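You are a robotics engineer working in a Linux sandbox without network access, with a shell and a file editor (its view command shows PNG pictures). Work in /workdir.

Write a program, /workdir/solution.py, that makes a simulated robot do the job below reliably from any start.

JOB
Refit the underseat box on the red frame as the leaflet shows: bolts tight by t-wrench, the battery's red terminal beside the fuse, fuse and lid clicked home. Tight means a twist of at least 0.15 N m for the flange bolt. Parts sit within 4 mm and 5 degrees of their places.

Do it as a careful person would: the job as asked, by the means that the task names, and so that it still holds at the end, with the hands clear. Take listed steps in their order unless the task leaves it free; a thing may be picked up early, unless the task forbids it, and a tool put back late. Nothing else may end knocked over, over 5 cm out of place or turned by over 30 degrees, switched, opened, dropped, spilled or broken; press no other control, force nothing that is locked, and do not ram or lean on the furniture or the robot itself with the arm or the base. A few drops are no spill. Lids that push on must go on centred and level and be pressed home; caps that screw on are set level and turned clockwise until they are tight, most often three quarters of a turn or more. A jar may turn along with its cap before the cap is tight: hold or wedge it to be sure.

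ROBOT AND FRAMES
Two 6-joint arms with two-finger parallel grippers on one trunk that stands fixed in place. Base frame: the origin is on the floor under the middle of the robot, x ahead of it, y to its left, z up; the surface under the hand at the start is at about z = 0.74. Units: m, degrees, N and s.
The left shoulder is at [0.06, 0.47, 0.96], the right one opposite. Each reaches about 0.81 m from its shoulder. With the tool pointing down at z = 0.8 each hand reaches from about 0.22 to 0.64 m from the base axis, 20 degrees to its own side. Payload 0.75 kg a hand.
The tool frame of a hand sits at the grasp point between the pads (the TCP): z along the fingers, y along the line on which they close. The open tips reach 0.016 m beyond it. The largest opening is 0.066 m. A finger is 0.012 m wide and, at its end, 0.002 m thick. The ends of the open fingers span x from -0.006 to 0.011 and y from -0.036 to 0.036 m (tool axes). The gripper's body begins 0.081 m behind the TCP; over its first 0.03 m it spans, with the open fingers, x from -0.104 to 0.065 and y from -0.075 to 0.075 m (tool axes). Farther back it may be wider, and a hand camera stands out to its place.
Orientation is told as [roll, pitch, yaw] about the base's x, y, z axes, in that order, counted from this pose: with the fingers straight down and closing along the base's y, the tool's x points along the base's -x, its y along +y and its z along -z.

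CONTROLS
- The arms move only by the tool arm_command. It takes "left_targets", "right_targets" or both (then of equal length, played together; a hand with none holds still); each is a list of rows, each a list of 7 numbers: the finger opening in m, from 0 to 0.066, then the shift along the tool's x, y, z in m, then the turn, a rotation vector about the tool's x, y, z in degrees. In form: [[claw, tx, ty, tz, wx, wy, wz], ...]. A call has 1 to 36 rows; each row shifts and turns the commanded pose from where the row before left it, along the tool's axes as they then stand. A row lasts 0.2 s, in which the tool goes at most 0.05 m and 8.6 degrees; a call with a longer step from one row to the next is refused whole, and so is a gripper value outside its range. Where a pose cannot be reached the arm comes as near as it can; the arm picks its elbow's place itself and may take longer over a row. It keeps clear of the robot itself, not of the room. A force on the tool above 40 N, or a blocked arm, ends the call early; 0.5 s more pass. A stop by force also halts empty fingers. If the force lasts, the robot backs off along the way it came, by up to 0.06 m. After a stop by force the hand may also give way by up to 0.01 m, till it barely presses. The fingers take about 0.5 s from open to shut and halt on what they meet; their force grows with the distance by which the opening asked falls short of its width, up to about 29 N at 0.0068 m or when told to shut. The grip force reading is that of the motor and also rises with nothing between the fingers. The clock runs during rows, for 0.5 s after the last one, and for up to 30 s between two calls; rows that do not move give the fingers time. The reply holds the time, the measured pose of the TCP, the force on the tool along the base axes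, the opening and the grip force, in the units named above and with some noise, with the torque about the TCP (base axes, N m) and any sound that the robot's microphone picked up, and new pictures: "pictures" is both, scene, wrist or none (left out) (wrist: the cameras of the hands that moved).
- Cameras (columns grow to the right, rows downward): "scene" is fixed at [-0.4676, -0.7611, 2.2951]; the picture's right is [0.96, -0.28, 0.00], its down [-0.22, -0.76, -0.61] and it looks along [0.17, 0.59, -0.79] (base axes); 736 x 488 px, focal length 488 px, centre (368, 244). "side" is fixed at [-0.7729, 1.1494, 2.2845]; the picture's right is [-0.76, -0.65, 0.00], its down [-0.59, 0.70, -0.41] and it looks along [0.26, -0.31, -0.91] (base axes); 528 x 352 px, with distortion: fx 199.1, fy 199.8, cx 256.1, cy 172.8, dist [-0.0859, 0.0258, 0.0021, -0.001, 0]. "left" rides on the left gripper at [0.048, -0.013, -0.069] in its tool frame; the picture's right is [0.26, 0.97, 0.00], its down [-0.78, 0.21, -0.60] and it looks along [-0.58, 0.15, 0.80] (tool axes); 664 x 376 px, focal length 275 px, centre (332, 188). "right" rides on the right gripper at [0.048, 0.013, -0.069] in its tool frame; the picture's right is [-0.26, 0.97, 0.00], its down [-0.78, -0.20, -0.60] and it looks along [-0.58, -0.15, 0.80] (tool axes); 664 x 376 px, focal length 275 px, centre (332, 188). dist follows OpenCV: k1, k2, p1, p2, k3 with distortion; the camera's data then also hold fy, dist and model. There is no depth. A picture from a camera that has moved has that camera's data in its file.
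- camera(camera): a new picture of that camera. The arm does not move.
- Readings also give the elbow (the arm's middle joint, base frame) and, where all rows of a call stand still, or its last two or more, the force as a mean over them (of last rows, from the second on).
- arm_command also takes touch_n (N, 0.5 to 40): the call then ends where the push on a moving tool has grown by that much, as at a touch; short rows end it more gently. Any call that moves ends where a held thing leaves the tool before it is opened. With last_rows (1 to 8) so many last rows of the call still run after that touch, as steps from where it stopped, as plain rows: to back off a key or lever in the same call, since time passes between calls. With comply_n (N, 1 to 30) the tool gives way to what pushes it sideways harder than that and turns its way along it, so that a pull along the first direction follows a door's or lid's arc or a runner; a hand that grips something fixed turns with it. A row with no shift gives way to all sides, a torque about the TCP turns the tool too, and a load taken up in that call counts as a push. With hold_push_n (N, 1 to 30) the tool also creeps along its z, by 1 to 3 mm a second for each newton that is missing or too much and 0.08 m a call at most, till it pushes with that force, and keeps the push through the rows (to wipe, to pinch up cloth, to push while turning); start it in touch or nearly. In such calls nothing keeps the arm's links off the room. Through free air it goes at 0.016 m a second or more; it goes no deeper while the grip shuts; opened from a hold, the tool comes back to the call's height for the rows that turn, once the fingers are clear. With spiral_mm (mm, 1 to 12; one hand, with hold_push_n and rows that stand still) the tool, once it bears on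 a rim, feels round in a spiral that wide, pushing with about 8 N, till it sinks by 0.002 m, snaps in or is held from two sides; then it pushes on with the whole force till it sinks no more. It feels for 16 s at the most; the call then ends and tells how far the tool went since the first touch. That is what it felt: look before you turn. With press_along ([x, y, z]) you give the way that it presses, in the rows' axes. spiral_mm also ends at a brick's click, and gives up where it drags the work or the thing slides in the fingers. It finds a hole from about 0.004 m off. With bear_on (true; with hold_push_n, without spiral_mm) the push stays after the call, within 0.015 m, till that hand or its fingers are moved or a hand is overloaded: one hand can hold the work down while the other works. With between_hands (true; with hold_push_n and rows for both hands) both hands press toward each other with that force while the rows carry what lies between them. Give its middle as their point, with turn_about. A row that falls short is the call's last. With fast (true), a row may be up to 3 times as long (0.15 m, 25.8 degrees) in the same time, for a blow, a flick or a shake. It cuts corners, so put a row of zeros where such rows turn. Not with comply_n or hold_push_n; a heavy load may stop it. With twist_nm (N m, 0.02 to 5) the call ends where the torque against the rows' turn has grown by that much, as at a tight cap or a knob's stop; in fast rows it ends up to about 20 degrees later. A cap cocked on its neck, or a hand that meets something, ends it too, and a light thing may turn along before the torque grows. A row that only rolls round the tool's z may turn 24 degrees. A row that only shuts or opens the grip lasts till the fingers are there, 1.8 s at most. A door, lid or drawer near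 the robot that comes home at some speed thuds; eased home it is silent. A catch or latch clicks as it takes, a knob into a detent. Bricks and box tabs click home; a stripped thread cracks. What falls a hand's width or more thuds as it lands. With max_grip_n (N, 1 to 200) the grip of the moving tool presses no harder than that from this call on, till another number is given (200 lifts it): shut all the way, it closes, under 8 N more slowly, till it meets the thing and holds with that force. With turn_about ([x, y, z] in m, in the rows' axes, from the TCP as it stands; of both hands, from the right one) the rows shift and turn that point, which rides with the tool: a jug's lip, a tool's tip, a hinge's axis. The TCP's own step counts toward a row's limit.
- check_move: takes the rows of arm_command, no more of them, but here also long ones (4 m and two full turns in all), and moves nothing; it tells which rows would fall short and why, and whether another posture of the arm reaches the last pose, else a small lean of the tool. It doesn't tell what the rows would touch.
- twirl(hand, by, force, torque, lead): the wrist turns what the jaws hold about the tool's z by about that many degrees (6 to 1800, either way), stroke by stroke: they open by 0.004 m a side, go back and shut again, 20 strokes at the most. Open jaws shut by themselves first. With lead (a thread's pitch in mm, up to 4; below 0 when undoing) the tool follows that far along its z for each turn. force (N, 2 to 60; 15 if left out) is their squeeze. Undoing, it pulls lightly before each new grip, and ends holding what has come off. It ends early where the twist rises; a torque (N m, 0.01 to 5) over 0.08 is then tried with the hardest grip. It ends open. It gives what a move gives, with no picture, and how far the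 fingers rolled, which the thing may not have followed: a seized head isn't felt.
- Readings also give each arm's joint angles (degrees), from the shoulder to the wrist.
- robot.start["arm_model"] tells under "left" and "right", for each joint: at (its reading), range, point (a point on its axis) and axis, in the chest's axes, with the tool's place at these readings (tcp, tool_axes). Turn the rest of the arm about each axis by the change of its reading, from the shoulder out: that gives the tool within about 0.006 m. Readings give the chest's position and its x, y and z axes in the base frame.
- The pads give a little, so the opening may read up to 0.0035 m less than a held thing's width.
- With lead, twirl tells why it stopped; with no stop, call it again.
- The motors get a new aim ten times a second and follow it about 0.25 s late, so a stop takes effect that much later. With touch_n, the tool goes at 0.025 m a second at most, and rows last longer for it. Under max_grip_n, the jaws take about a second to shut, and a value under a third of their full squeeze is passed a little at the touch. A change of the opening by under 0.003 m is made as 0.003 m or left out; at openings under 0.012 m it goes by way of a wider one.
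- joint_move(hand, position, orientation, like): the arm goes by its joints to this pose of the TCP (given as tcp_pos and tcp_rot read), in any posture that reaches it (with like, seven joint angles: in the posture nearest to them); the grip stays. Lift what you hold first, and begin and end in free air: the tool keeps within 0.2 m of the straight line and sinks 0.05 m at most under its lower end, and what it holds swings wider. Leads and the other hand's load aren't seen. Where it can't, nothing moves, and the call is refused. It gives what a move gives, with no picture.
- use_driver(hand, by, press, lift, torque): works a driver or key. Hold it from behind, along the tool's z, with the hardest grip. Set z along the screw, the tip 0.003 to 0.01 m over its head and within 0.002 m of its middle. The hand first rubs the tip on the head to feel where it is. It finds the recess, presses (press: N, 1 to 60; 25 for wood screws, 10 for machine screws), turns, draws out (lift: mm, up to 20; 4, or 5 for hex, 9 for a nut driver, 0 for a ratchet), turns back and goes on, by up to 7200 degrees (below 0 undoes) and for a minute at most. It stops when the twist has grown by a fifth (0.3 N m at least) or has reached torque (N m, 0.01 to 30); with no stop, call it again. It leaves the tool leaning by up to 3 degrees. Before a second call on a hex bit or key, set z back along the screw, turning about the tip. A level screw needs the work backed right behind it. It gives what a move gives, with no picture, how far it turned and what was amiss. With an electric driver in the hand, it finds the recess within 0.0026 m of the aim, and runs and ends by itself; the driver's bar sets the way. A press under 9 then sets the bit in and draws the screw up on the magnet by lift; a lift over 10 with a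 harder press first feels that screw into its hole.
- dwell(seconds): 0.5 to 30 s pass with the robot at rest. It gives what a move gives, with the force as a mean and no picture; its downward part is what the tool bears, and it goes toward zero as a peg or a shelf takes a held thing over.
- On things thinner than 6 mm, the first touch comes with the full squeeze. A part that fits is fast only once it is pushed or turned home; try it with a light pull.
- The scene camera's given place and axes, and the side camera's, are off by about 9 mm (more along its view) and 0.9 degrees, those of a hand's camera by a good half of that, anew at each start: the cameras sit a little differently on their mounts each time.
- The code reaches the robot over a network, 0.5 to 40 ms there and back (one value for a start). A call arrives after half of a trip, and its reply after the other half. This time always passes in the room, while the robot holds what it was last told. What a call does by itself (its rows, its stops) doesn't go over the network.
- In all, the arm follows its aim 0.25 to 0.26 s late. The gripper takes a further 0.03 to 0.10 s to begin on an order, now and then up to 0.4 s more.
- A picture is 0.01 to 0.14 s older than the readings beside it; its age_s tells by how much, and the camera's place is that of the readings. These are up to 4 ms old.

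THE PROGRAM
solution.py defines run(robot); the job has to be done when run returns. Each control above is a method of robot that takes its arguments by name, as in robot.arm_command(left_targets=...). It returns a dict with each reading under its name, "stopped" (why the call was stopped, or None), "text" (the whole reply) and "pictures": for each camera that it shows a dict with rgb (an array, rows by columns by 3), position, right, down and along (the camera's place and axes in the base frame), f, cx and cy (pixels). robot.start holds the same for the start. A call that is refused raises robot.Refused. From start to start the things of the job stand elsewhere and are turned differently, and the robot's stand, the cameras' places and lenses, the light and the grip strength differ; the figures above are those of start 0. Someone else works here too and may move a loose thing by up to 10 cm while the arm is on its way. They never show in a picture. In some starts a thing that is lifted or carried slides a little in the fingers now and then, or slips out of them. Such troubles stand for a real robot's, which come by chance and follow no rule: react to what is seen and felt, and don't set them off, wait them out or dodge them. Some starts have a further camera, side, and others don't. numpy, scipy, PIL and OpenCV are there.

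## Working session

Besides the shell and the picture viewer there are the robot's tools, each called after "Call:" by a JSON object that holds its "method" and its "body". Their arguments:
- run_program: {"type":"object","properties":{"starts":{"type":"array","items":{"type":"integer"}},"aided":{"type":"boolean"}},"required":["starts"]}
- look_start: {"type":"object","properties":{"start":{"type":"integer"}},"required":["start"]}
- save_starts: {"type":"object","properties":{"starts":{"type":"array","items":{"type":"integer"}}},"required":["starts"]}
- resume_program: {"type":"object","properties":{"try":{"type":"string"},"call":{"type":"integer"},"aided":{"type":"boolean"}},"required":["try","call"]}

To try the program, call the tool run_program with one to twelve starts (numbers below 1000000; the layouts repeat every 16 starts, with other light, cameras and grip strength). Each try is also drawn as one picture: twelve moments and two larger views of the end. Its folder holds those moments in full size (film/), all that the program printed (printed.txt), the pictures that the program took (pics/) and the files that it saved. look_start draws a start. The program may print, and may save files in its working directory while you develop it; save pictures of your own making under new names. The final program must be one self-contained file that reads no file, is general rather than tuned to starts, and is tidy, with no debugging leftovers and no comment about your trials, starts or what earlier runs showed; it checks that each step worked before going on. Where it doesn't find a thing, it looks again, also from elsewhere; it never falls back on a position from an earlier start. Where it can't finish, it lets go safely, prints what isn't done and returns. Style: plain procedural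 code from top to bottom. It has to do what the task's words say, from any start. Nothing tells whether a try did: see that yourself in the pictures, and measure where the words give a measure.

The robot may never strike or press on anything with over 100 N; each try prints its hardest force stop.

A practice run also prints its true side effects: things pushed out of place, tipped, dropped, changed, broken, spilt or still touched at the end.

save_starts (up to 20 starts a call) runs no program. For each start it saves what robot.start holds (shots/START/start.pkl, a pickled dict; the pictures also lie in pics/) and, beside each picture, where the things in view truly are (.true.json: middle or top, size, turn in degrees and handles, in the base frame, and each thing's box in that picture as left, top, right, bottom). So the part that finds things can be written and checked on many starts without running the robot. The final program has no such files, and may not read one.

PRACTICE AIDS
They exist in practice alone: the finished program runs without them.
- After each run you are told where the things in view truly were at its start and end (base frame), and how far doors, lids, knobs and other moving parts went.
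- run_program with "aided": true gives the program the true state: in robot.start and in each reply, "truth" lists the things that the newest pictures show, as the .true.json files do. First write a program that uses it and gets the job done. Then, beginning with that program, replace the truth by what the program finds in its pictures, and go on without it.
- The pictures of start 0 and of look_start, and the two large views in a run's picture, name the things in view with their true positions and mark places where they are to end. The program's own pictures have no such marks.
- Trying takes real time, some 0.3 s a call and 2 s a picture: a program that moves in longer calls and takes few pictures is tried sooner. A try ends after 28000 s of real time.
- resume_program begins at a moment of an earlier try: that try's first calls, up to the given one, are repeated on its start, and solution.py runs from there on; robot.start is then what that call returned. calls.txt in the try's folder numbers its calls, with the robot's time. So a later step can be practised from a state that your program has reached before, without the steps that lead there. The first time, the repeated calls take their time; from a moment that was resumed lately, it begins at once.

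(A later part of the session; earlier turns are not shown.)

```bash
cd /workdir; cat src/p7a.py src/p7b.py src/p7c.py
```

```text
def plan_view(view, image, corner, size, z, pixel):
    """An image of a view as seen from above on the level z: rows run along x, columns along y.
    Gives it, the part of it that the view covers, and the map from it to the picture."""
    camera = view['camera']
    to_picture = LENS @ camera[:3, :3].T @ np.c_[Y * pixel, X * pixel, np.r_[corner, z] - camera[:3, 3]]
    flat, free = (cv2.warpPerspective(layer, to_picture, size[::-1], flags=cv2.INTER_LINEAR | cv2.WARP_INVERSE_MAP)
                  for layer in (image, view['free']))
    rows, columns = np.ogrid[:size[0], :size[1]]
    depth = to_picture[2, 0] * columns + to_picture[2, 1] * rows + to_picture[2, 2]
    return flat, (free > 0) & (depth > 0.02) & (depth < 0.65), to_picture


def features(view):
    """Marks that can be recognised from another side: their rays in the camera's frame, and their looks."""
    corner = on_plane(view['camera'], [[332, 130]], NOW['table'])[0, :2] - 0.4
    grey = cv2.cvtColor(view['rgb'], cv2.COLOR_RGB2GRAY)
    flat, covered, to_picture = plan_view(view, grey, corner, (800, 800), NOW['table'], MM)
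    sift = cv2.SIFT_create(2500, contrastThreshold=0.008, edgeThreshold=8, enable_precise_upscale=True)
    found = sift.detect(cv2.GaussianBlur(flat, (0, 0), 0.6), cv2.erode(np.uint8(covered), np.ones((11, 11))))
    keys = [cv2.KeyPoint(*place, size, 0, 0, octave) for place, size, octave
            in sorted({(k.pt, k.size, k.octave) for k in found}) if 2 < size < 18]
    if len(keys) < 2:
        return np.zeros((0, 3)), np.zeros((0, 128), np.float32)
    keys, looks = sift.compute(flat, keys)
    sights = unit(np.array([(*k.pt, 1) for k in keys]) @ (np.linalg.inv(LENS) @ to_picture).T)
    return sights, np.sqrt(looks / (looks.sum(1, keepdims=True) + 1e-9))


def matches(views):
    """The marks that two views share: for each, the two views' numbers and the two rays."""
    marks = [features(view) for view in views]
    ground = []
    for view, (sights, _) in zip(views, marks):
        d = sights @ view['camera'][:3, :3].T
        ground.append(view['camera'][:3, 3] + d * (NOW['table'] + 0.02 - view['camera'][2, 3]) / d[:, 2:])
    rows = []
    for i, j in combinations(range(len(views)), 2):
        if min(len(ground[i]), len(ground[j])) > 10 and apart(views[i]['camera'], views[j]['camera']) > 0.03:
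            alike = marks[i][1] @ marks[j][1].T
            a = np.flatnonzero(alike.max(1) > 0.9)
            alike = alike[a] * (cdist(ground[i][a], ground[j]) < 0.12)
            b, first = alike.argmax(1), alike.max(1)
            mutual = first >= alike.max(0, initial=0)[b]
            alike[np.arange(len(a)), b] = 0
            good = mutual & (first > 0.9) & (1 - first < 0.55 * (1 - alike.max(1)))
            if good.sum() > 7:
                rows += [(i, j, marks[i][0][k], marks[j][0][n], good.sum()) for k, n in zip(a[good], b[good])]
    return [np.array(column) for column in zip(*rows)]


def meetings(cameras, i, j, sights_i, sights_j):
    """Where the two rays of each match meet, by how many pixels they miss, and the pixels per m of height."""
    a, b = (np.einsum('nij,nj->ni', cameras[k, :3, :3], s) for k, s in ((i, sights_i), (j, sights_j)))
    base, normal = cameras[j, :3, 3] - cameras[i, :3, 3], np.cross(a, b)
    square = np.sum(normal ** 2, 1) + 1e-6
    far_a, far_b = (np.sum(np.cross(base, d) * normal, 1) / square for d in (b, a))
    points = cameras[i, :3, 3] + (a * far_a[:, None] + base + b * far_b[:, None]) / 2
    spread = np.hypot(*(np.linalg.norm(np.cross(base, d), axis=1) for d in (a, b)))
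    return points, FOCAL * np.sum(base * normal, 1) / spread, FOCAL * np.sqrt(square) / 0.5


def calibrate(views):
    """Find how each arm leans, how far its joints are off and how its camera sits, so that all views agree
    with each other and with a level bench. Gives the marks' places."""
    i, j, sights_i, sights_j, shared = matches(views)
    doubt = np.tile([1.5, 1.5, 1, 0.3, 0.3, 0.02] + [1, 1, 1, 2.5, 2.5, 2] + [4, 4, 9, 0.3, 0.3, 0.3], 2)

    def observe(x):
        for h, part in zip(HANDS, x.reshape(2, 3, 6)):
            base = about(SHOULDER[h], rot(part[0, 3:], 1))
            bias = (fk(h, AHEAD) - base @ fk(h, AHEAD + part[1]))[:3, 3] + part[0, :3] * MM
            ARM[h].update(base=base, bias=bias, offsets=part[1], mount=MOUNT[h] @ twist(part[2]))
        cameras = np.array([tool_at(v['hand'], v['q']) @ ARM[v['hand']]['mount'] for v in views])
        points, misses, sharpness = meetings(cameras, i, j, sights_i, sights_j)
        return np.r_[misses, (points[:, 2] - NOW['table']) * sharpness], points

    x = np.zeros(36)
    for scale in (40, 25, 15, 10, 6, 4, 3, 2, 1.5, 1, 0.9, 0.8, 0.8, 0.8):
        slopes = np.transpose([observe(x + step)[0] for step in np.diag(doubt) * 0.01])
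        errors, points = observe(x)
        slopes = (slopes - errors[:, None]) / 0.01
        on_bench = (np.abs(points[:, 2] - NOW['table']) < 0.004) * (scale < 1) * 0.5
        weights = np.r_[np.ones(len(i)), on_bench] / np.tile(1 + shared / 20, 2) / (1 + (errors / scale) ** 2) ** 2
        x -= doubt * np.linalg.solve((slopes.T * weights) @ slopes + np.eye(36), (slopes.T * weights) @ errors + x / doubt)
    errors, points = observe(x)
    for view in views:
        place_view(view)
    good = np.abs(errors[:len(i)]) < 1
    return points[good]


# ----------------------------------------------------------- finding things

def plan_edges(view, corner, size, z, pixel, contrast):
    """The edges in a plan view: their strength, and a vector with twice the angle of their normal."""
    flat, covered, _ = plan_view(view, log_image(view), corner, size, z, pixel)
    yy, xy, xx = products(flat)
    strength = np.sqrt(xx + yy) + 1e-6
    return np.dstack([xx + yy, xx - yy, 2 * xy]) / (strength * (strength + contrast))[..., None], np.uint8(covered)


def edge_map(views, corner, size, z, pixel):
    """The edges that the views agree on at the level z."""
    total, count = np.zeros((*size, 2), np.float32), np.zeros((*size, 1), np.float32)
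    for view in views:
        edges, covered = plan_edges(view, corner, size, z, pixel, 0.04)
        covered = cv2.erode(covered, np.ones((3, 3)))[..., None]
        total += edges[..., 1:] * covered
        count += covered
    return total / (count + 1)


def peaks(image, window):
    found = np.argwhere((image == cv2.dilate(image, np.ones((window, window)))) & (image > 0))
    return found[np.argsort(-image[tuple(found.T)])]


def specks(views, centre, reach):
    """The places within `reach` where the views agree on something small, the most marked first."""
    pixel, z = 1.5 * MM, NOW['table'] + 0.009
    corner, size = np.asarray(centre[:2]) - reach, tuple(int(n) for n in 2 * reach * np.ones(2) / pixel)
    layers = []
    for view in views:
        edges, covered = plan_edges(view, corner, size, z, pixel, 0.1)
        edges = cv2.GaussianBlur(edges, (0, 0), 1.8)
        all_round = edges[..., 0] - np.hypot(edges[..., 1], edges[..., 2])
        layers.append(np.uint8(np.where(cv2.erode(covered, np.ones((9, 9))), np.clip(all_round * 500, 0, 254), 255)))
    layers = np.sort(layers, 0)
    count = np.sum(layers < 255, 0)
    median = np.take_along_axis(layers, count[None] // 2, 0)[0]
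    return [np.r_[corner + cell * pixel, z] for cell in peaks(cv2.blur(np.float32(median * (count > 2)), (2, 2)), 9)]


def candidates(views, model, R, centre, reach, count, floor=0):
    """Where a shape, turned by R and then about the vertical, may lie within `reach` of a place: the
    edges that it shows from above are matched with those of the views."""
    P = resting(model, R, np.zeros(3))
    above = dict(camera=pose(DOWN, 0.8 * Z), free=np.ones((HEIGHT, WIDTH)))
    points, normals, weights = seen_edges(above, model, P)
    near = np.abs(points[:, 2:] - points[:, 2]) < 0.0045
    chosen = near[np.argmax(near @ weights)]
    points, normals, weights = points[chosen], normals[chosen] * [-1, 1], weights[chosen]
    radius = np.linalg.norm(points[:, :2], axis=1).max()
    pixel = np.clip(radius / 40, MM, 2 * MM)
    half = int(radius / pixel) + 3
    corner = np.asarray(centre[:2]) - reach - half * pixel
    size = tuple(int(n) for n in 2 * (reach * np.ones(2) / pixel + half) + 1)
    edges = edge_map(views, corner, size, NOW['table'] + floor + points[:, 2].mean(), pixel)
    best, best_yaw = -1, 0
    for yaw in np.arange(0, 360, np.degrees(2.5 * pixel / radius)):
        template = np.zeros((2 * half + 1, 2 * half + 1, 2), np.float32)
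        double = np.radians(2 * (bearing(normals.T) + yaw))
        cells = np.round(points @ rz(yaw).T / pixel).astype(int) + half
        np.add.at(template, (cells[:, 0], cells[:, 1]), np.c_[np.cos(double), np.sin(double)] * weights[:, None])
        match = cv2.matchTemplate(edges, cv2.GaussianBlur(template, (0, 0), 0.8), cv2.TM_CCORR) / weights.sum()
        best, best_yaw = np.maximum(best, match), np.where(match > best, yaw, best_yaw)
    return [pose(rz(best_yaw[i, j]), np.r_[corner + (np.array([i, j]) + half) * pixel, NOW['table'] + floor]) @ P
            for i, j in peaks(best, 13)[:count]]


BOLTS = ['bolt %d' % n for n in (1, 2, 3, 4)]
BENCH = np.array([0.52, 0]), np.array([0.28, 0.66])    # the middle and the half size of what the hands can reach
SURE = 0.27                                            # a large thing that fits with this score is there
LIKELY, CERTAIN = 0.36, 0.45                           # the same for the likeness of a small one
COLOURS = np.array([[1, 1, 1], [2, 0, -2], [-1, 2, -1]]).T * [1 / 3, 0.7, 0.7]


def put(name, P):
    """Note where a thing is."""
    PLACE[name] = P
    WORLD[name] = kind(name)['blocks'](P)


def middle(name, P=None):
    return at(PLACE[name] if P is None else P, np.array(kind(name)['centre']) * MM)


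def floors(place):
    """The heights above the table of what a small thing may lie on around a place."""
    heights = np.arange(30) * MM
    columns = [np.r_[xy, NOW['table'] + 0.5 * MM] + heights[:, None] * Z for xy in ring(6, 4) * MM + place[:2]]
    return {(heights + MM)[distances(c, BOLTS + ['fuse', 'astray']) < 0].max(initial=0) for c in columns}


def redness(views, points):
    colours = [cv2.remap(view['rgb'], np.float32(project(view['camera'], points))[None], None, cv2.INTER_LINEAR)
               for view in views]
    return np.mean(np.log(np.array(colours) + 25.0) @ [1, -0.5, -0.5])


def distinctness(view, model, T):
    """How much the colours within a shape's outline differ from all around it, and from those of wood."""
    pixels = np.clip(project(view['camera'], at(T, model['points'])), 0, [WIDTH - 1, HEIGHT - 1])
    corner = np.maximum(pixels.min(0) - 10, 0).astype(int)
    part = tuple(slice(a, int(b) + 10) for a, b in zip(corner, pixels.max(0)))[::-1]
    free, image = view['free'][part], log_image(dict(rgb=view['rgb'][part]))
    mask = np.zeros_like(free)
    for faces in model['solids']:
        own = (model['points'] @ faces[:, :3].T - faces[:, 3]).max(1) < 0.1 * MM
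        cv2.fillConvexPoly(mask, cv2.convexHull(np.int32((pixels[own] - corner) * 8 + 0.5)), 1, shift=3)
    away = cv2.distanceTransform(1 - mask, cv2.DIST_L2, 3)
    inside, around = image[cv2.erode(mask, np.ones((3, 3))) * free > 0], image[(away > 2.5) & (away < 8)]
    if min(len(inside), len(around)) < 10:
        return 0
    gaps = np.percentile(cdist(inside[::len(inside) // 300 + 1] @ COLOURS, around @ COLOURS), 3, axis=1)
    return 0.5 * np.mean(gaps / (gaps + 0.08)) - 0.3 * max(0, np.percentile(inside @ [1, 0, -1], 75))


def likeness(name, views, T):
    """The pose near T of the fuse or a bolt, and how well its edges and colours bear it out."""
    model = kind(name)['model']
    T, score = refine(views, model, T, [1, 1, 0.7, 3, 3, 6], (1.3, 1, 1, 0, 0, 0))
    return T, score + sum(distinctness(view, model, T) for view in views) / max(len(views), 1)


def fit_small(name, views, place):
    """The pose and likeness of a bolt or fuse that lies, in whatever way, close to a place."""
    K, views = kind(name), showing(views, place)[:3]
    grid = np.pad(lattice((-11, 11), (-11, 11), (0, 0), 1.4) / MM, ((0, 0), (0, 3)))
    found = []
    for R, floor in product(K['lies'], floors(place)):
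        for yaw in range(0, 360 if abs(R[2, 2]) < 0.9 else 180, 18):
            T = resting(K['model'], rz(yaw) @ R, np.r_[place[:2], NOW['table'] + floor])
            scores = edge_scores(views, K['model'], T, grid, 1.3)[0]
            found.append((scores.max(), shift(grid[scores.argmax(), :3] * MM) @ T))
    found.sort(key=lambda fit: -fit[0])
    P, score = max((likeness(name, views, T) for _, T in found[:8]), key=lambda fit: fit[1])
    centre = middle(name, P)
    misses = sum(np.linalg.norm(centre - other) < 0.008 for other in NOW['missed'])
    taken = distances(centre[None], ('table', 'astray', name))[0] < 0.002
    return P, 0 if taken or misses > 2 else score


def fit_large(name, views, P):
    """The pose of a thing that stands at about P, or there the other way round, and its score."""
    views, spread = showing(views, middle(name, P))[:6], [2.5, 2.5, 1, 0.3, 0.3, 1.5]
    P, score = max((refine(views, kind(name)['model'], P @ pose(rz(turn)), spread) for turn in (0, 180)),
                   key=lambda fit: fit[1])
    if name == 'battery' and views:
        pad = lattice((-16, 6), (34, 54), (86.7, 86.7), 4)
        if redness(views, at(P, pad)) > redness(views, at(P, pad * [1, -1, 1])):
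            P, score = refine(views, BATTERY, P @ pose(rz(180)), spread)
    return P, score


def find_large(name, views, centre, reach):
    """Find a thing in the views within `reach` of a place; tells if it is there."""
    floor = STAND_FLOOR * MM * (name == 'wrench')
    fits = [fit_large(name, views, P) for P in candidates(views, kind(name)['model'], np.eye(3), centre, reach, 3, floor)]
    P, score = max(fits, key=lambda fit: fit[1], default=(None, 0))
    print('   found', name, P is not None and desc(P), round(score, 2))  # DBG
    if score > SURE:
        put(name, P)
    return score > SURE


def find_small(names, views, centre, reach):
    """Look closer at each place where the views hint at the fuse or a bolt, until these are all found."""
    if names == ['fuse']:
        poses = [P for R, floor in ((ry(87), 0.003), (ry(87), 0.01), (np.eye(3), 0))
                 for P in candidates(views, FUSE, R, centre, reach, 20, floor)]
        poses.sort(key=lambda P: -likeness('fuse', showing(views, middle('fuse', P))[:3], P)[1])
        places = [middle('fuse', P) for P in poses[:15]]
    else:
        places = specks(views, centre, reach)[:int(20 + 60 * np.max(reach))]
    close, tried, fits = [], [], []
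    for place in places:
        if sum(score > CERTAIN for _, score in fits) == len(names):
            break
        covered = distances(place + np.outer([0, 0.02], Z), ('table', 'rack', 'astray')).min() < 0.003
        if covered or any(np.linalg.norm(place - other) < 0.007 for other in tried):
            continue
        tried.append(place)
        if len(showing(close, place, 0.26)) < 2:
            close = close[-20:] + look(place, 0.19, 2, ('astray',), (0, 35))
        P, score = fit_small(names[0], close, place)
        print('   speck', names[0], (place * 1000).round(), desc(P), round(score, 2), NOW['is'](names[0], P))  # DBG
        same = [fit for fit in fits if np.linalg.norm(middle(names[0], fit[0]) - middle(names[0], P)) < 0.011]
        if score > max([LIKELY] + [fit[1] for fit in same]):
            fits = [fit for fit in fits if not any(fit is other for other in same)] + [(P, score)]
    for name, (P, _) in zip(names, sorted(fits, key=lambda fit: -fit[1])):
        put(name, P)
    return len(fits) >= len(names)


def map_room(marks):
    """From the marks of the survey: the free part of the bench, the leaning leaflet and the room's side."""
    R = rz(wrap(bearing(PLACE['frame'][:3, 0]), 90))
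    bench = marks[np.abs(marks[:, 2] - NOW['table']) < 0.002] @ R
    low, high = np.percentile(bench, (0.3, 99.7), axis=0) / MM
    NOW['spots'] = lattice((low[0] + 25, high[0] - 25), (low[1] + 25, high[1] - 25), [NOW['table'] / MM] * 2, 15) @ R.T
    side = min(-620, low[1] - 70, at(PLACE['box'], outline('box'))[:, 1].min() / MM - 70)
    WORLD['room'] = [TRUNK, block(np.eye(4), (-600, 600), (-1200, side), (0, 2000))]
    heights = marks[:, 2] - NOW['table']
    raised = marks[(heights > 0.025) & (heights < 0.13) & (distances(marks, ('table',)) > 0.02)] - Z * NOW['table']
    best = (0,)
    for yaw in np.arange(-40, 40, 0.5):
        T = pose(rz(yaw) @ ry(-LEAFLET_SLOPE), Z * NOW['table'])
        local = raised @ T[:3, :3]
        for depth in local[::len(local) // 100 + 1, 2]:
            flat = local[np.abs(local[:, 2] - depth) < 0.003]
            best = max(best, (len(flat), T, flat), key=lambda b: b[0])
    if best[0] > 7:
        (_, right, front), (_, left, _) = np.percentile(best[2], (2, 98), axis=0) / MM
        foot = -front / np.tan(np.radians(LEAFLET_SLOPE))
        WORLD['room'].append(block(best[1], (foot, foot + 335), (min(right, left - 450), max(left, right + 450)),
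                                   (front - 200, front + 6)))


def explore():
    """Calibrate the arms and find everything."""
    WORLD.clear()
    PLACE.clear()
    WORLD['room'] = UNSEEN
    views = survey()
    marks = calibrate(views)
    for name in ('frame', 'box', 'battery', 'lid', 'rack', 'wrench'):
        if not find_large(name, views, *BENCH):
            raise Failed('the %s was not found' % name)
    stand = pose(rz(bearing(PLACE['rack'][:3, 0])), np.r_[PLACE['wrench'][:2, 3], NOW['table']])
    put('stand', stand)
    map_room(marks)
    if not all([find_small(names, views, *BENCH) for names in (['fuse'], BOLTS)]) and NOW['chance'] < 2:
        raise Failed('the fuse or a bolt was not found')


def seek(name):
    """Find a thing that isn't where it was: around that place, else anywhere on the bench."""
    def find(views, centre, reach):
        return find_small([name], views, centre, reach) if 'lies' in kind(name) else find_large(name, views, centre, reach)

    WORLD.pop(name, None)
    if name in PLACE:
        centre = np.r_[middle(name)[:2], NOW['table']]
        size = np.linalg.norm(outline(name) - np.array(kind(name)['centre']) * MM, axis=1).max() / MM
        WORLD['astray'] = [block(shift(centre), *[(-size - 100, size + 100)] * 2, (0, min(2 * size, 120)))]
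    found = name in PLACE and find(look(centre, 0.3, 6, list(WORLD), (0, 30)), centre, 0.14) or find(survey(), *BENCH)
    WORLD.pop('astray', None)
    if not found:
        raise Failed('the %s was not found' % name)


def in_place(name, views):
    """Tell if the views show a thing about where it is believed to be, and note where exactly."""
    if 'lies' in kind(name):
        P, score = fit_small(name, views, middle(name))
    else:
        P, score = refine(showing(views, middle(name)), kind(name)['model'], PLACE[name], [3, 3, 0.5, 0.2, 0.2, 2.5])
    if views: print('   see', name, desc(P), round(score, 2), NOW['is'](name, P))  # DBG
    there = score > (LIKELY if 'lies' in kind(name) else SURE)
    if there:
        put(name, P)
    return there


def locate(name):
    """Look where a thing is now, and also its large neighbours: someone may have moved them."""
    for attempt in range(3):
        if name in WORLD:
            views = look(middle(name), 0.16 if 'lies' in kind(name) else 0.22, 2, (name,))
            if in_place(name, views):
                break
        seek(name)
    else:
        raise Failed('the %s was not found' % name)
    for other in ('battery', 'lid'):
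        if other != name and other not in FITTED and np.linalg.norm((middle(other) - middle(name))[:2]) < 0.27:
            if not (other in WORLD and (in_place(other, showing(views, middle(other), 0.3))
                                        or in_place(other, look(middle(other), 0.25, 2, (other,))))):
                seek(other)
```

```bash
cd /workdir; cat src/p8.py src/p9.py
```

```text
# ------------------------------------------------------ taking and putting

def lowest(h, T, gap, name, most=0.003):
    """The tool's pose T, raised just enough for the fingers to stay off what is around."""
    poses = [up(z) @ T for z in np.arange(0, most + 1e-6, 0.0005)]
    return max(poses, key=lambda U: min(distances(at(U, hand_points(gap)), (name,)).min(), 0.0005))


def go_above(h, T, height, gap=None):
    """Travel to a place above T, in the posture that also reaches T. A load that cannot be lifted there
    arrives tipped, so that the shoulder only has to sink from there on."""
    q = posture(h, T, 1.5)
    travel(h, solve(h, up(height) @ (T if q is None or may_rise(h, q) else tipped(h, T, 5)), q, 1.5), gap)


def pinch(h, T, gap):
    """Lower the tool to T with the fingers open by `gap`, shut them and give their opening."""
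    line(h, up(0.008) @ T, gap, step=0.008)
    learn(h)
    settle(h, up(0.008) @ T, tolerance=0.0007, tries=4)
    line(h, T, step=0.003)
    settle(h, T, tolerance=0.001, tries=2)
    return grip(h, 0)


def carry(h, name, I):
    """Note that a hand holds a thing, whose pose in the tool frame is I."""
    hold(h, name, at(I, outline(name)), *load_of(name, inv(I)))
    ARM[h]['inside'] = I
    WORLD.pop(name, None)


def held(h):
    """The pose of the thing in a hand."""
    return here(h) @ ARM[h]['inside']


def finger_solids(T, gap):
    return [ConvexHull(at(T, part)).equations * [1, 1, 1, -1] for part in finger_parts(gap)]


def see_held(view, name, I):
    """The pose near I, in the tool frame, of a thing between the fingers, and its score."""
    fingers = finger_solids(np.eye(4), view['gap'])
    views = [dict(view, camera=ARM[view['hand']]['mount'], free=WHOLE)]
    if name not in BOLTS:
        return refine(views, kind(name)['model'], I, kind(name)['doubt'], solids=fingers, pivot=PAD)
    J, score = max((refine(views, BOLT_CLOSE, I @ pose(rz(spin)), kind(name)['doubt'], solids=fingers, pivot=PAD)
                    for spin in range(0, 60, 8)), key=lambda fit: fit[1])
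    return J @ pose(rz(bearing((inv(J) @ I)[:3, 0]))), score


def check_hold(h):
    """Make sure that a hand still holds its thing, and see how it sits between the fingers."""
    name, how = ARM[h]['thing'], ARM[h]['grip']
    if abs(opening(h) - how['width']) > 0.0015 + 0.2 * how['width'] or opening(h) < 0.001:
        raise Failed('the %s is not well in the hand' % name)
    if how['seats']:
        I, score = see_held(snap(h), name, ARM[h]['inside'])
        print('   hold', name, desc(inv(ARM[h]['inside']) @ I), round(score, 2), opening(h), 'tilt %.0f' % slant((here(h) @ I)[:3, 2]), NOW['is'](name, here(h) @ I))  # DBG
        if score > 0.15:
            carry(h, name, I)


def take(h, name, how, T):
    """Pick a thing up from where it is known to be, with the tool at T."""
    K, P = kind(name), PLACE[name]
    q = solve(h, up(K['rise']) @ T, posture(h, T), 1.5)
    travel(h, q, next((gap for gap in (0.066, 0.045) if clearance(h, q, gap) > 0.006), how['gap']))
    seen, score = refine([snap(h)], K['model'], P, [1.2, 1.2, 0.3, 0.3, 0.3, K['doubt'][5]], pull=0.005)
    print('   pre', name, h, desc(T), ((seen - P)[:3, 3] * 1000).round(1), round(score, 2), NOW['is'](name, seen))  # DBG
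    if score < 0.1:
        raise Failed('the %s is not where it was' % name)
    by, T = slide(h, name, P, T), seen @ inv(P) @ T
    put(name, seen)
    if pinch(h, lowest(h, T, how['gap'], name), how['gap']) < 0.001:
        NOW['missed'].append(middle(name))
        raise Failed('the fingers missed the %s' % name)
    I = shift((inv(here(h)) @ T)[:3, 3] * [1, 0, 1]) @ inv(how['tool'])
    if by.any():
        T = shift(by) @ T
        put(name, shift(by) @ seen)
        line(h, up(0.001) @ T, step=0.003)
        learn(h, 0.5)
        print('   slid', by, desc(inv(T) @ here(h)), strain(h, joints(h), load_of(name, inv(I))))  # DBG
    ARM[h].update(grip=how, taken=goal(h))
    carry(h, name, I)
    NOW['limit'] = np.clip(strain(h, joints(h)) + 0.3, STALL - 0.55, STALL + 0.1)
    line(h, up(K['rise']) @ T, step=0.008)
    check_hold(h)


def let_go(h, gap, rise):
    """Open the fingers and raise the hand."""
    hold(h)
    follow(h, [joints(h)], gap)
    line(h, up(rise) @ goal(h), step=0.008)


def put_down(h, P):
    """Set the held thing down at P."""
    name, gap = ARM[h]['thing'], ARM[h]['grip']['gap']
    T, rise = lowest(h, P @ inv(ARM[h]['inside']), gap, name), kind(name)['rise']
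    print('   put down', name, desc(P))  # DBG
    go_above(h, T, rise)
    line(h, T, step=0.005)
    put(name, P)
    let_go(h, gap, rise)


def ways_on(h, endings, places, left):
    """The effort of each way to go on with the thing in a hand, as it is seen to sit there or else as it was
    meant to: the endings, the places, and last of all putting it back."""
    name, how = ARM[h]['thing'], ARM[h]['grip']
    for tool in (inv(ARM[h]['inside']), how['tool']):
        costs = efforts(h, name, dict(how, tool=tool), endings, places) + left
        if np.isfinite(costs.min(initial=np.inf)):
            break
    return np.r_[costs, 1e3]


def where_taken(h):
    """The pose of the held thing with the hand back where it took it."""
    P = ARM[h]['taken'] @ ARM[h]['inside']
    heights = [at(T, outline(ARM[h]['thing']))[:, 2].min() for T in (P, PLACE[ARM[h]['thing']])]
    return up(max(0, heights[1] - heights[0])) @ P


def fetch(name, endings):
    """Bring a thing above its place, in a grip in which it can be fitted there; gives the hand and the
    ending that it can take. With no endings, the thing is put aside."""
    for leg in range(6):
        locate(name)
        h, how, T, places, left = plan(name, PLACE[name], endings, NOW['chance'])
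        park(OTHER[h])
        take(h, name, how, T)
        k = ways_on(h, endings, places, left).argmin()
        if k < len(endings):
            go_above(h, endings[k][0] @ inv(ARM[h]['inside']), (endings[k][-1] - endings[k][0])[2, 3])
            check_hold(h)
            return h, endings[k]
        put_down(h, (places + [where_taken(h)])[k - len(endings)])
        if not endings:
            return None
    raise Failed('the %s could not be brought into a good grip' % name)


def enter(h, P, mouth, entry, play, lever, check, turns=()):
    """Lower the held thing toward P and by `entry` into an opening whose mouth is `mouth` above P. Where it
    lands on the rim, try again turned or beside that place. Gives the tool's pose that takes it on to P."""
    ahead = unit((P @ inv(ARM[h]['inside']))[:3, :3] @ (Z - X) * [1, 1, 0] + 1e-9)
    beside = np.cross(Z, ahead)
    around = [(-a, -b, 0) for a, b in [*ring(1.1, 6)[[1, 5, 3, 0, 2, 4]], *ring(2, 7)]]
    for a, b, turn in [(0, 0, 0), (-0.6, 0, 0), *[(-0.3, 0, turn) for turn in turns], *around]:
        I = ARM[h]['inside']
        T = shift((a * ahead + b * beside) * play) @ P @ pose(rz(turn)) @ inv(I)
        line(h, up(mouth + 0.0045) @ T, step=0.008)
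        learn(h)
        settle(h, up(mouth + 0.0035) @ T, I[:3, 3], 0.3 * play + 0.0001, lever, 6)
        line(h, up(mouth - entry) @ T, step=0.003)
        print('   enter', round(a, 1), round(b, 1), turn, desc(inv(P) @ held(h)), NOW['spy'](h))  # DBG
        if held(h)[2, 3] < P[2, 3] + mouth - 0.35 * entry:
            return shift((here(h) - T)[:3, 3] * [1, 1, 0]) @ T
        line(h, up(mouth + 0.008) @ T, step=0.004)
        check(h)
    raise Failed('the %s does not go in' % ARM[h]['thing'])


# ------------------------------------------------------ the box and its parts

def hole(name, n, height):
    return at(PLACE[name], np.r_[HOLES[n], height] * MM)


def see_ring(views, model, point):
    """The middle of a hole or collar that is expected at a point."""
    T, score = refine(views, model, shift(point), [2, 2, 0.7, 0, 0, 0], (3, 2, 2, 1, 1, 0, 0, 0))
    print('   ring', ((T[:3, 3] - point) * 1000).round(1), round(score, 2))  # DBG
    if score < 0.15:
        raise Failed('a hole for a bolt is not seen')
    return T[:3, 3]


def see_box(x, tilt=0.3):
    """Look at the part of the box around x (mm), and note where the box is as seen from there."""
    views = look(at(PLACE['box'], np.array([x, 0, 105]) * MM), 0.2, 3, ('box', 'frame', 'battery'), (0, 40))
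    B, score = refine(views, BOX, PLACE['box'], [2, 2, 3 * tilt, tilt, 0.7 * tilt, 0.5])
    print('   box', desc(B), round(score, 2), NOW['is']('box', B))  # DBG
    if score < SURE:
        raise Failed('the box is not seen on the frame')
    put('box', B)


def fit_box():
    """Clear the frame, note where two of its holes are, and lower the box into it."""
    seat = level(PLACE['frame']) @ up(BOX_RISE * MM)
    for name in ['fuse'] + BOLTS:
        if name in WORLD and cv2.pointPolygonTest(np.float32(RIM), at(inv(seat), middle(name))[:2] / MM, True) > -45:
            fetch(name, [])
    for n in {0, 2} - set(THREADS):
        views = look(hole('frame', n, PLATE_TOP), 0.15, 3, ('frame',), (0, 35))
        THREADS[n] = see_ring(views, THREAD, hole('frame', n, PLATE_TOP)), views
    first, second = THREADS[0][0], THREADS[2][0]
    R = rz(bearing(second - first) - bearing(HOLES[2] - HOLES[0]))
    seat = pose(R, (first + second) / 2 - R @ np.r_[(HOLES[0] + HOLES[2]) / 2, PLATE_TOP - BOX_RISE] * MM)
    h, _ = fetch('box', [lifts(up(0.02) @ seat, 0.125)])
    for height in (0.135, 0.122, 0.075, 0.03):
        T = up(height) @ seat @ inv(ARM[h]['inside'])
        line(h, T, step=0.005)
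        learn(h)
        settle(h, T, ARM[h]['centre'], 0.002, 0.15, 4)
        print('   box at', height, desc(inv(seat) @ held(h)), 'strain', strain(h, joints(h)))  # DBG
        if height > 0.1:
            check_hold(h)
    line(h, up(0.006) @ seat @ inv(ARM[h]['inside']), step=0.004)
    put('box', seat)
    let_go(h, 0.012, 0.06)
    see_box(0, 0.8)
    if apart(PLACE['box'], seat) > 0.006 or angle(PLACE['box'], seat) > 2 or PLACE['box'][2, 3] > seat[2, 3] + 0.003:
        raise Failed('the box does not sit on the frame')
    FITTED.add('box')


def collar_error(n):
    """How far the n-th collar has to move to be over its hole, as seen from where the hole was seen."""
    thread, views = THREADS[n]
    park(OTHER[views[0]['hand']])
    above = thread + (COLLAR_TOP + BOX_RISE - PLATE_TOP) * MM * Z
    return (above - see_ring([look_again(view) for view in views], COLLAR, above)) * [1, 1, 0]


def drag_box(end, by):
    """Take the wall of the box near one of its ends, and shift it a little."""
    options = [(effort(h, 'box', lifts(PLACE['box'], 0.03), how, 0.014), h, how)
               for h in HANDS for how in wall_grips((105 * end, 120 * end), 4)]
    cost, h, how = min(options, key=lambda option: option[0])
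    if np.isinf(cost):
        raise Failed('no hand reaches the end of the box')
    park(OTHER[h])
    T = PLACE['box'] @ how['tool']
    go_above(h, T, 0.03, 0.014)
    pinch(h, T, 0.014)
    slide = ((here(h) - T)[:3, 3] @ T[:3, 1]) * T[:3, 1]
    settle(h, shift((by - slide) * [1, 1, 0]) @ here(h), tolerance=0.0004, tries=5)
    let_go(h, 0.014, 0.03)


def line_up_box():
    """Bring the collars of the box over the frame's holes."""
    for attempt in range(8):
        errors = {np.sign(HOLES[n][0]): collar_error(n) for n in THREADS}
        print('   line up', {k: (e * 1000).round(1) for k, e in errors.items()})  # DBG
        end = max(errors, key=lambda end: np.linalg.norm(errors[end]))
        if np.linalg.norm(errors[end]) < 0.0011 + 0.00015 * attempt:
            return
        see_box(140 * end)
        drag_box(end, 0.85 * errors[end])
    raise Failed('the box could not be lined up with the holes')


def start_bolt(n):
    """Set a bolt into the n-th hole and give it a first turn with the fingers."""
    name = BOLTS[n]
    collar = hole('box', n, COLLAR_TOP)
    seat = shift(see_ring(look(collar, 0.15, 3, ('box', 'frame'), (0, 40)), COLLAR, collar) + 0.0048 * Z)
    stages = (0, 0), (0, 20), (0, 40), (0.03, 40), (0.03, 20), (0.03, 0)
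    endings = [[up(z) @ seat @ pose(rz(yaw - turn)) for z, turn in stages] for yaw in range(0, 360, 15)]
    h, way = fetch(name, endings)
    T = enter(h, way[0], 0.0052, 0.0065, 0.0012, 0.012, check_hold)
    foot = at(T, ARM[h]['inside'][:3, 3])
    qs = trace(h, ARM[h]['q'], [up(-0.003) @ about(foot, rz(-turn)) @ T for turn in range(5, 41, 5)])
    if qs is None or not follow(h, qs):
        raise Failed('the %s cannot be turned' % name)
    print('   turned', desc(inv(seat) @ held(h)), NOW['spy'](h))  # DBG
    put(name, seat)
    let_go(h, 0.022, 0.03)
    views = look(middle(name), 0.13, 2, (name, 'box'), (25, 60))
    P, score = max((refine(views, BOLT, seat @ pose(rz(yaw)), [1, 1, 1, 3, 3, 8], solids=WORLD['box'])
                    for yaw in (0, 20, 40)), key=lambda fit: fit[1])
    print('   started', desc(inv(seat) @ P), round(score, 2), NOW['is'](name, P))  # DBG
    if score < 0.12 or slant(P[:3, 2]) > 8 or P[2, 3] > seat[2, 3] + 0.003:
        raise Failed('the %s does not stand in its hole' % name)
    put(name, pose(rz(bearing(P[:3, 0])), P[:3, 3]))
    FITTED.add(name)


def press_home(h, T):
    """Lower the held thing to T and push it straight down, harder each time, until it is heard to click."""
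    clicks = NOW['clicks']
    line(h, T, step=0.003)
    q = ARM[h]['q']
    down = torques(h, q, -Z, PAD)
    for force in range(4, 29, 4):
        send(h, [aim(h, q, np.clip(down / 0.05, -1, 1)) + np.degrees(force * down / STIFFNESS)] * 3)
        print('   press', force, desc(held(h)), NOW['read'][h + '_wrist_force'], NOW['read'][h + '_ft_torque'])  # DBG
        if NOW['clicks'] > clicks:
            return
    raise Failed('the %s does not click home' % ARM[h]['thing'])


def fit_battery():
    """The battery's red terminal is at its low y, as is the fuse in the box."""
    see_box(-110)
    seat = PLACE['box'] @ shift(np.array([-111.9, 0, 4.4]) * MM)
    h, _ = fetch('battery', [lifts(up(0.015) @ seat, 0.1)])
    T = enter(h, seat, 0.0296, 0.006, 0.002, 0.04, check_hold)
    low = next((z for z in (0.002, 0.005, 0.008, 0.012)
                if least_room(h, straight(h, ARM[h]['q'], up(z) @ T), 0.044, ('load',), 0.002) > 0.001), 0.015)
    line(h, up(low) @ T, step=0.004)
    print('   lowered', low, desc(inv(seat) @ held(h)), NOW['spy'](h))  # DBG
    put('battery', seat)
    let_go(h, 0.046, 0.05)
    views = look(middle('battery') + 0.045 * Z, 0.2, 2, ('box', 'battery'))
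    P, score = refine(views, BATTERY, seat, [2, 2, 3, 2, 2, 2], solids=WORLD['box'])
    print('   fitted', desc(inv(seat) @ P), round(score, 2), NOW['is']('battery', P))  # DBG
    if score < 0.15 or apart(P @ up(0.07), seat @ up(0.07)) > 0.004 or angle(P, seat) > 4:
        raise Failed('the battery does not sit in its well')
    FITTED.add('battery')


def fit_fuse():
    see_box(SOCKET[0])
    h, way = fetch('fuse', [lifts(PLACE['box'] @ pose(rz(yaw), (SOCKET - 14 * Z) * MM), 0.06) for yaw in (0, 180)])
    seat = up(-0.003) @ way[0]
    press_home(h, enter(h, seat, 0.011, 0.008, 0.0008, 0.015, check_hold))
    put('fuse', seat)
    FITTED.add('fuse')
    let_go(h, 0.03, 0.06)


def fit_lid():
    see_box(-107)
    seat = PLACE['box'] @ shift(np.array([-107, 0, 99.5]) * MM)
    h, _ = fetch('lid', [lifts(seat, 0.04)])
    I = ARM[h]['inside']
    line(h, up(0.014) @ seat @ inv(I), step=0.008)
    learn(h)
    settle(h, up(0.013) @ seat @ inv(I), I[:3, 3], 0.0005, 0.06)
    press_home(h, seat @ inv(I))
    put('lid', seat)
    FITTED.add('lid')
    let_go(h, 0.026, 0.04)
```

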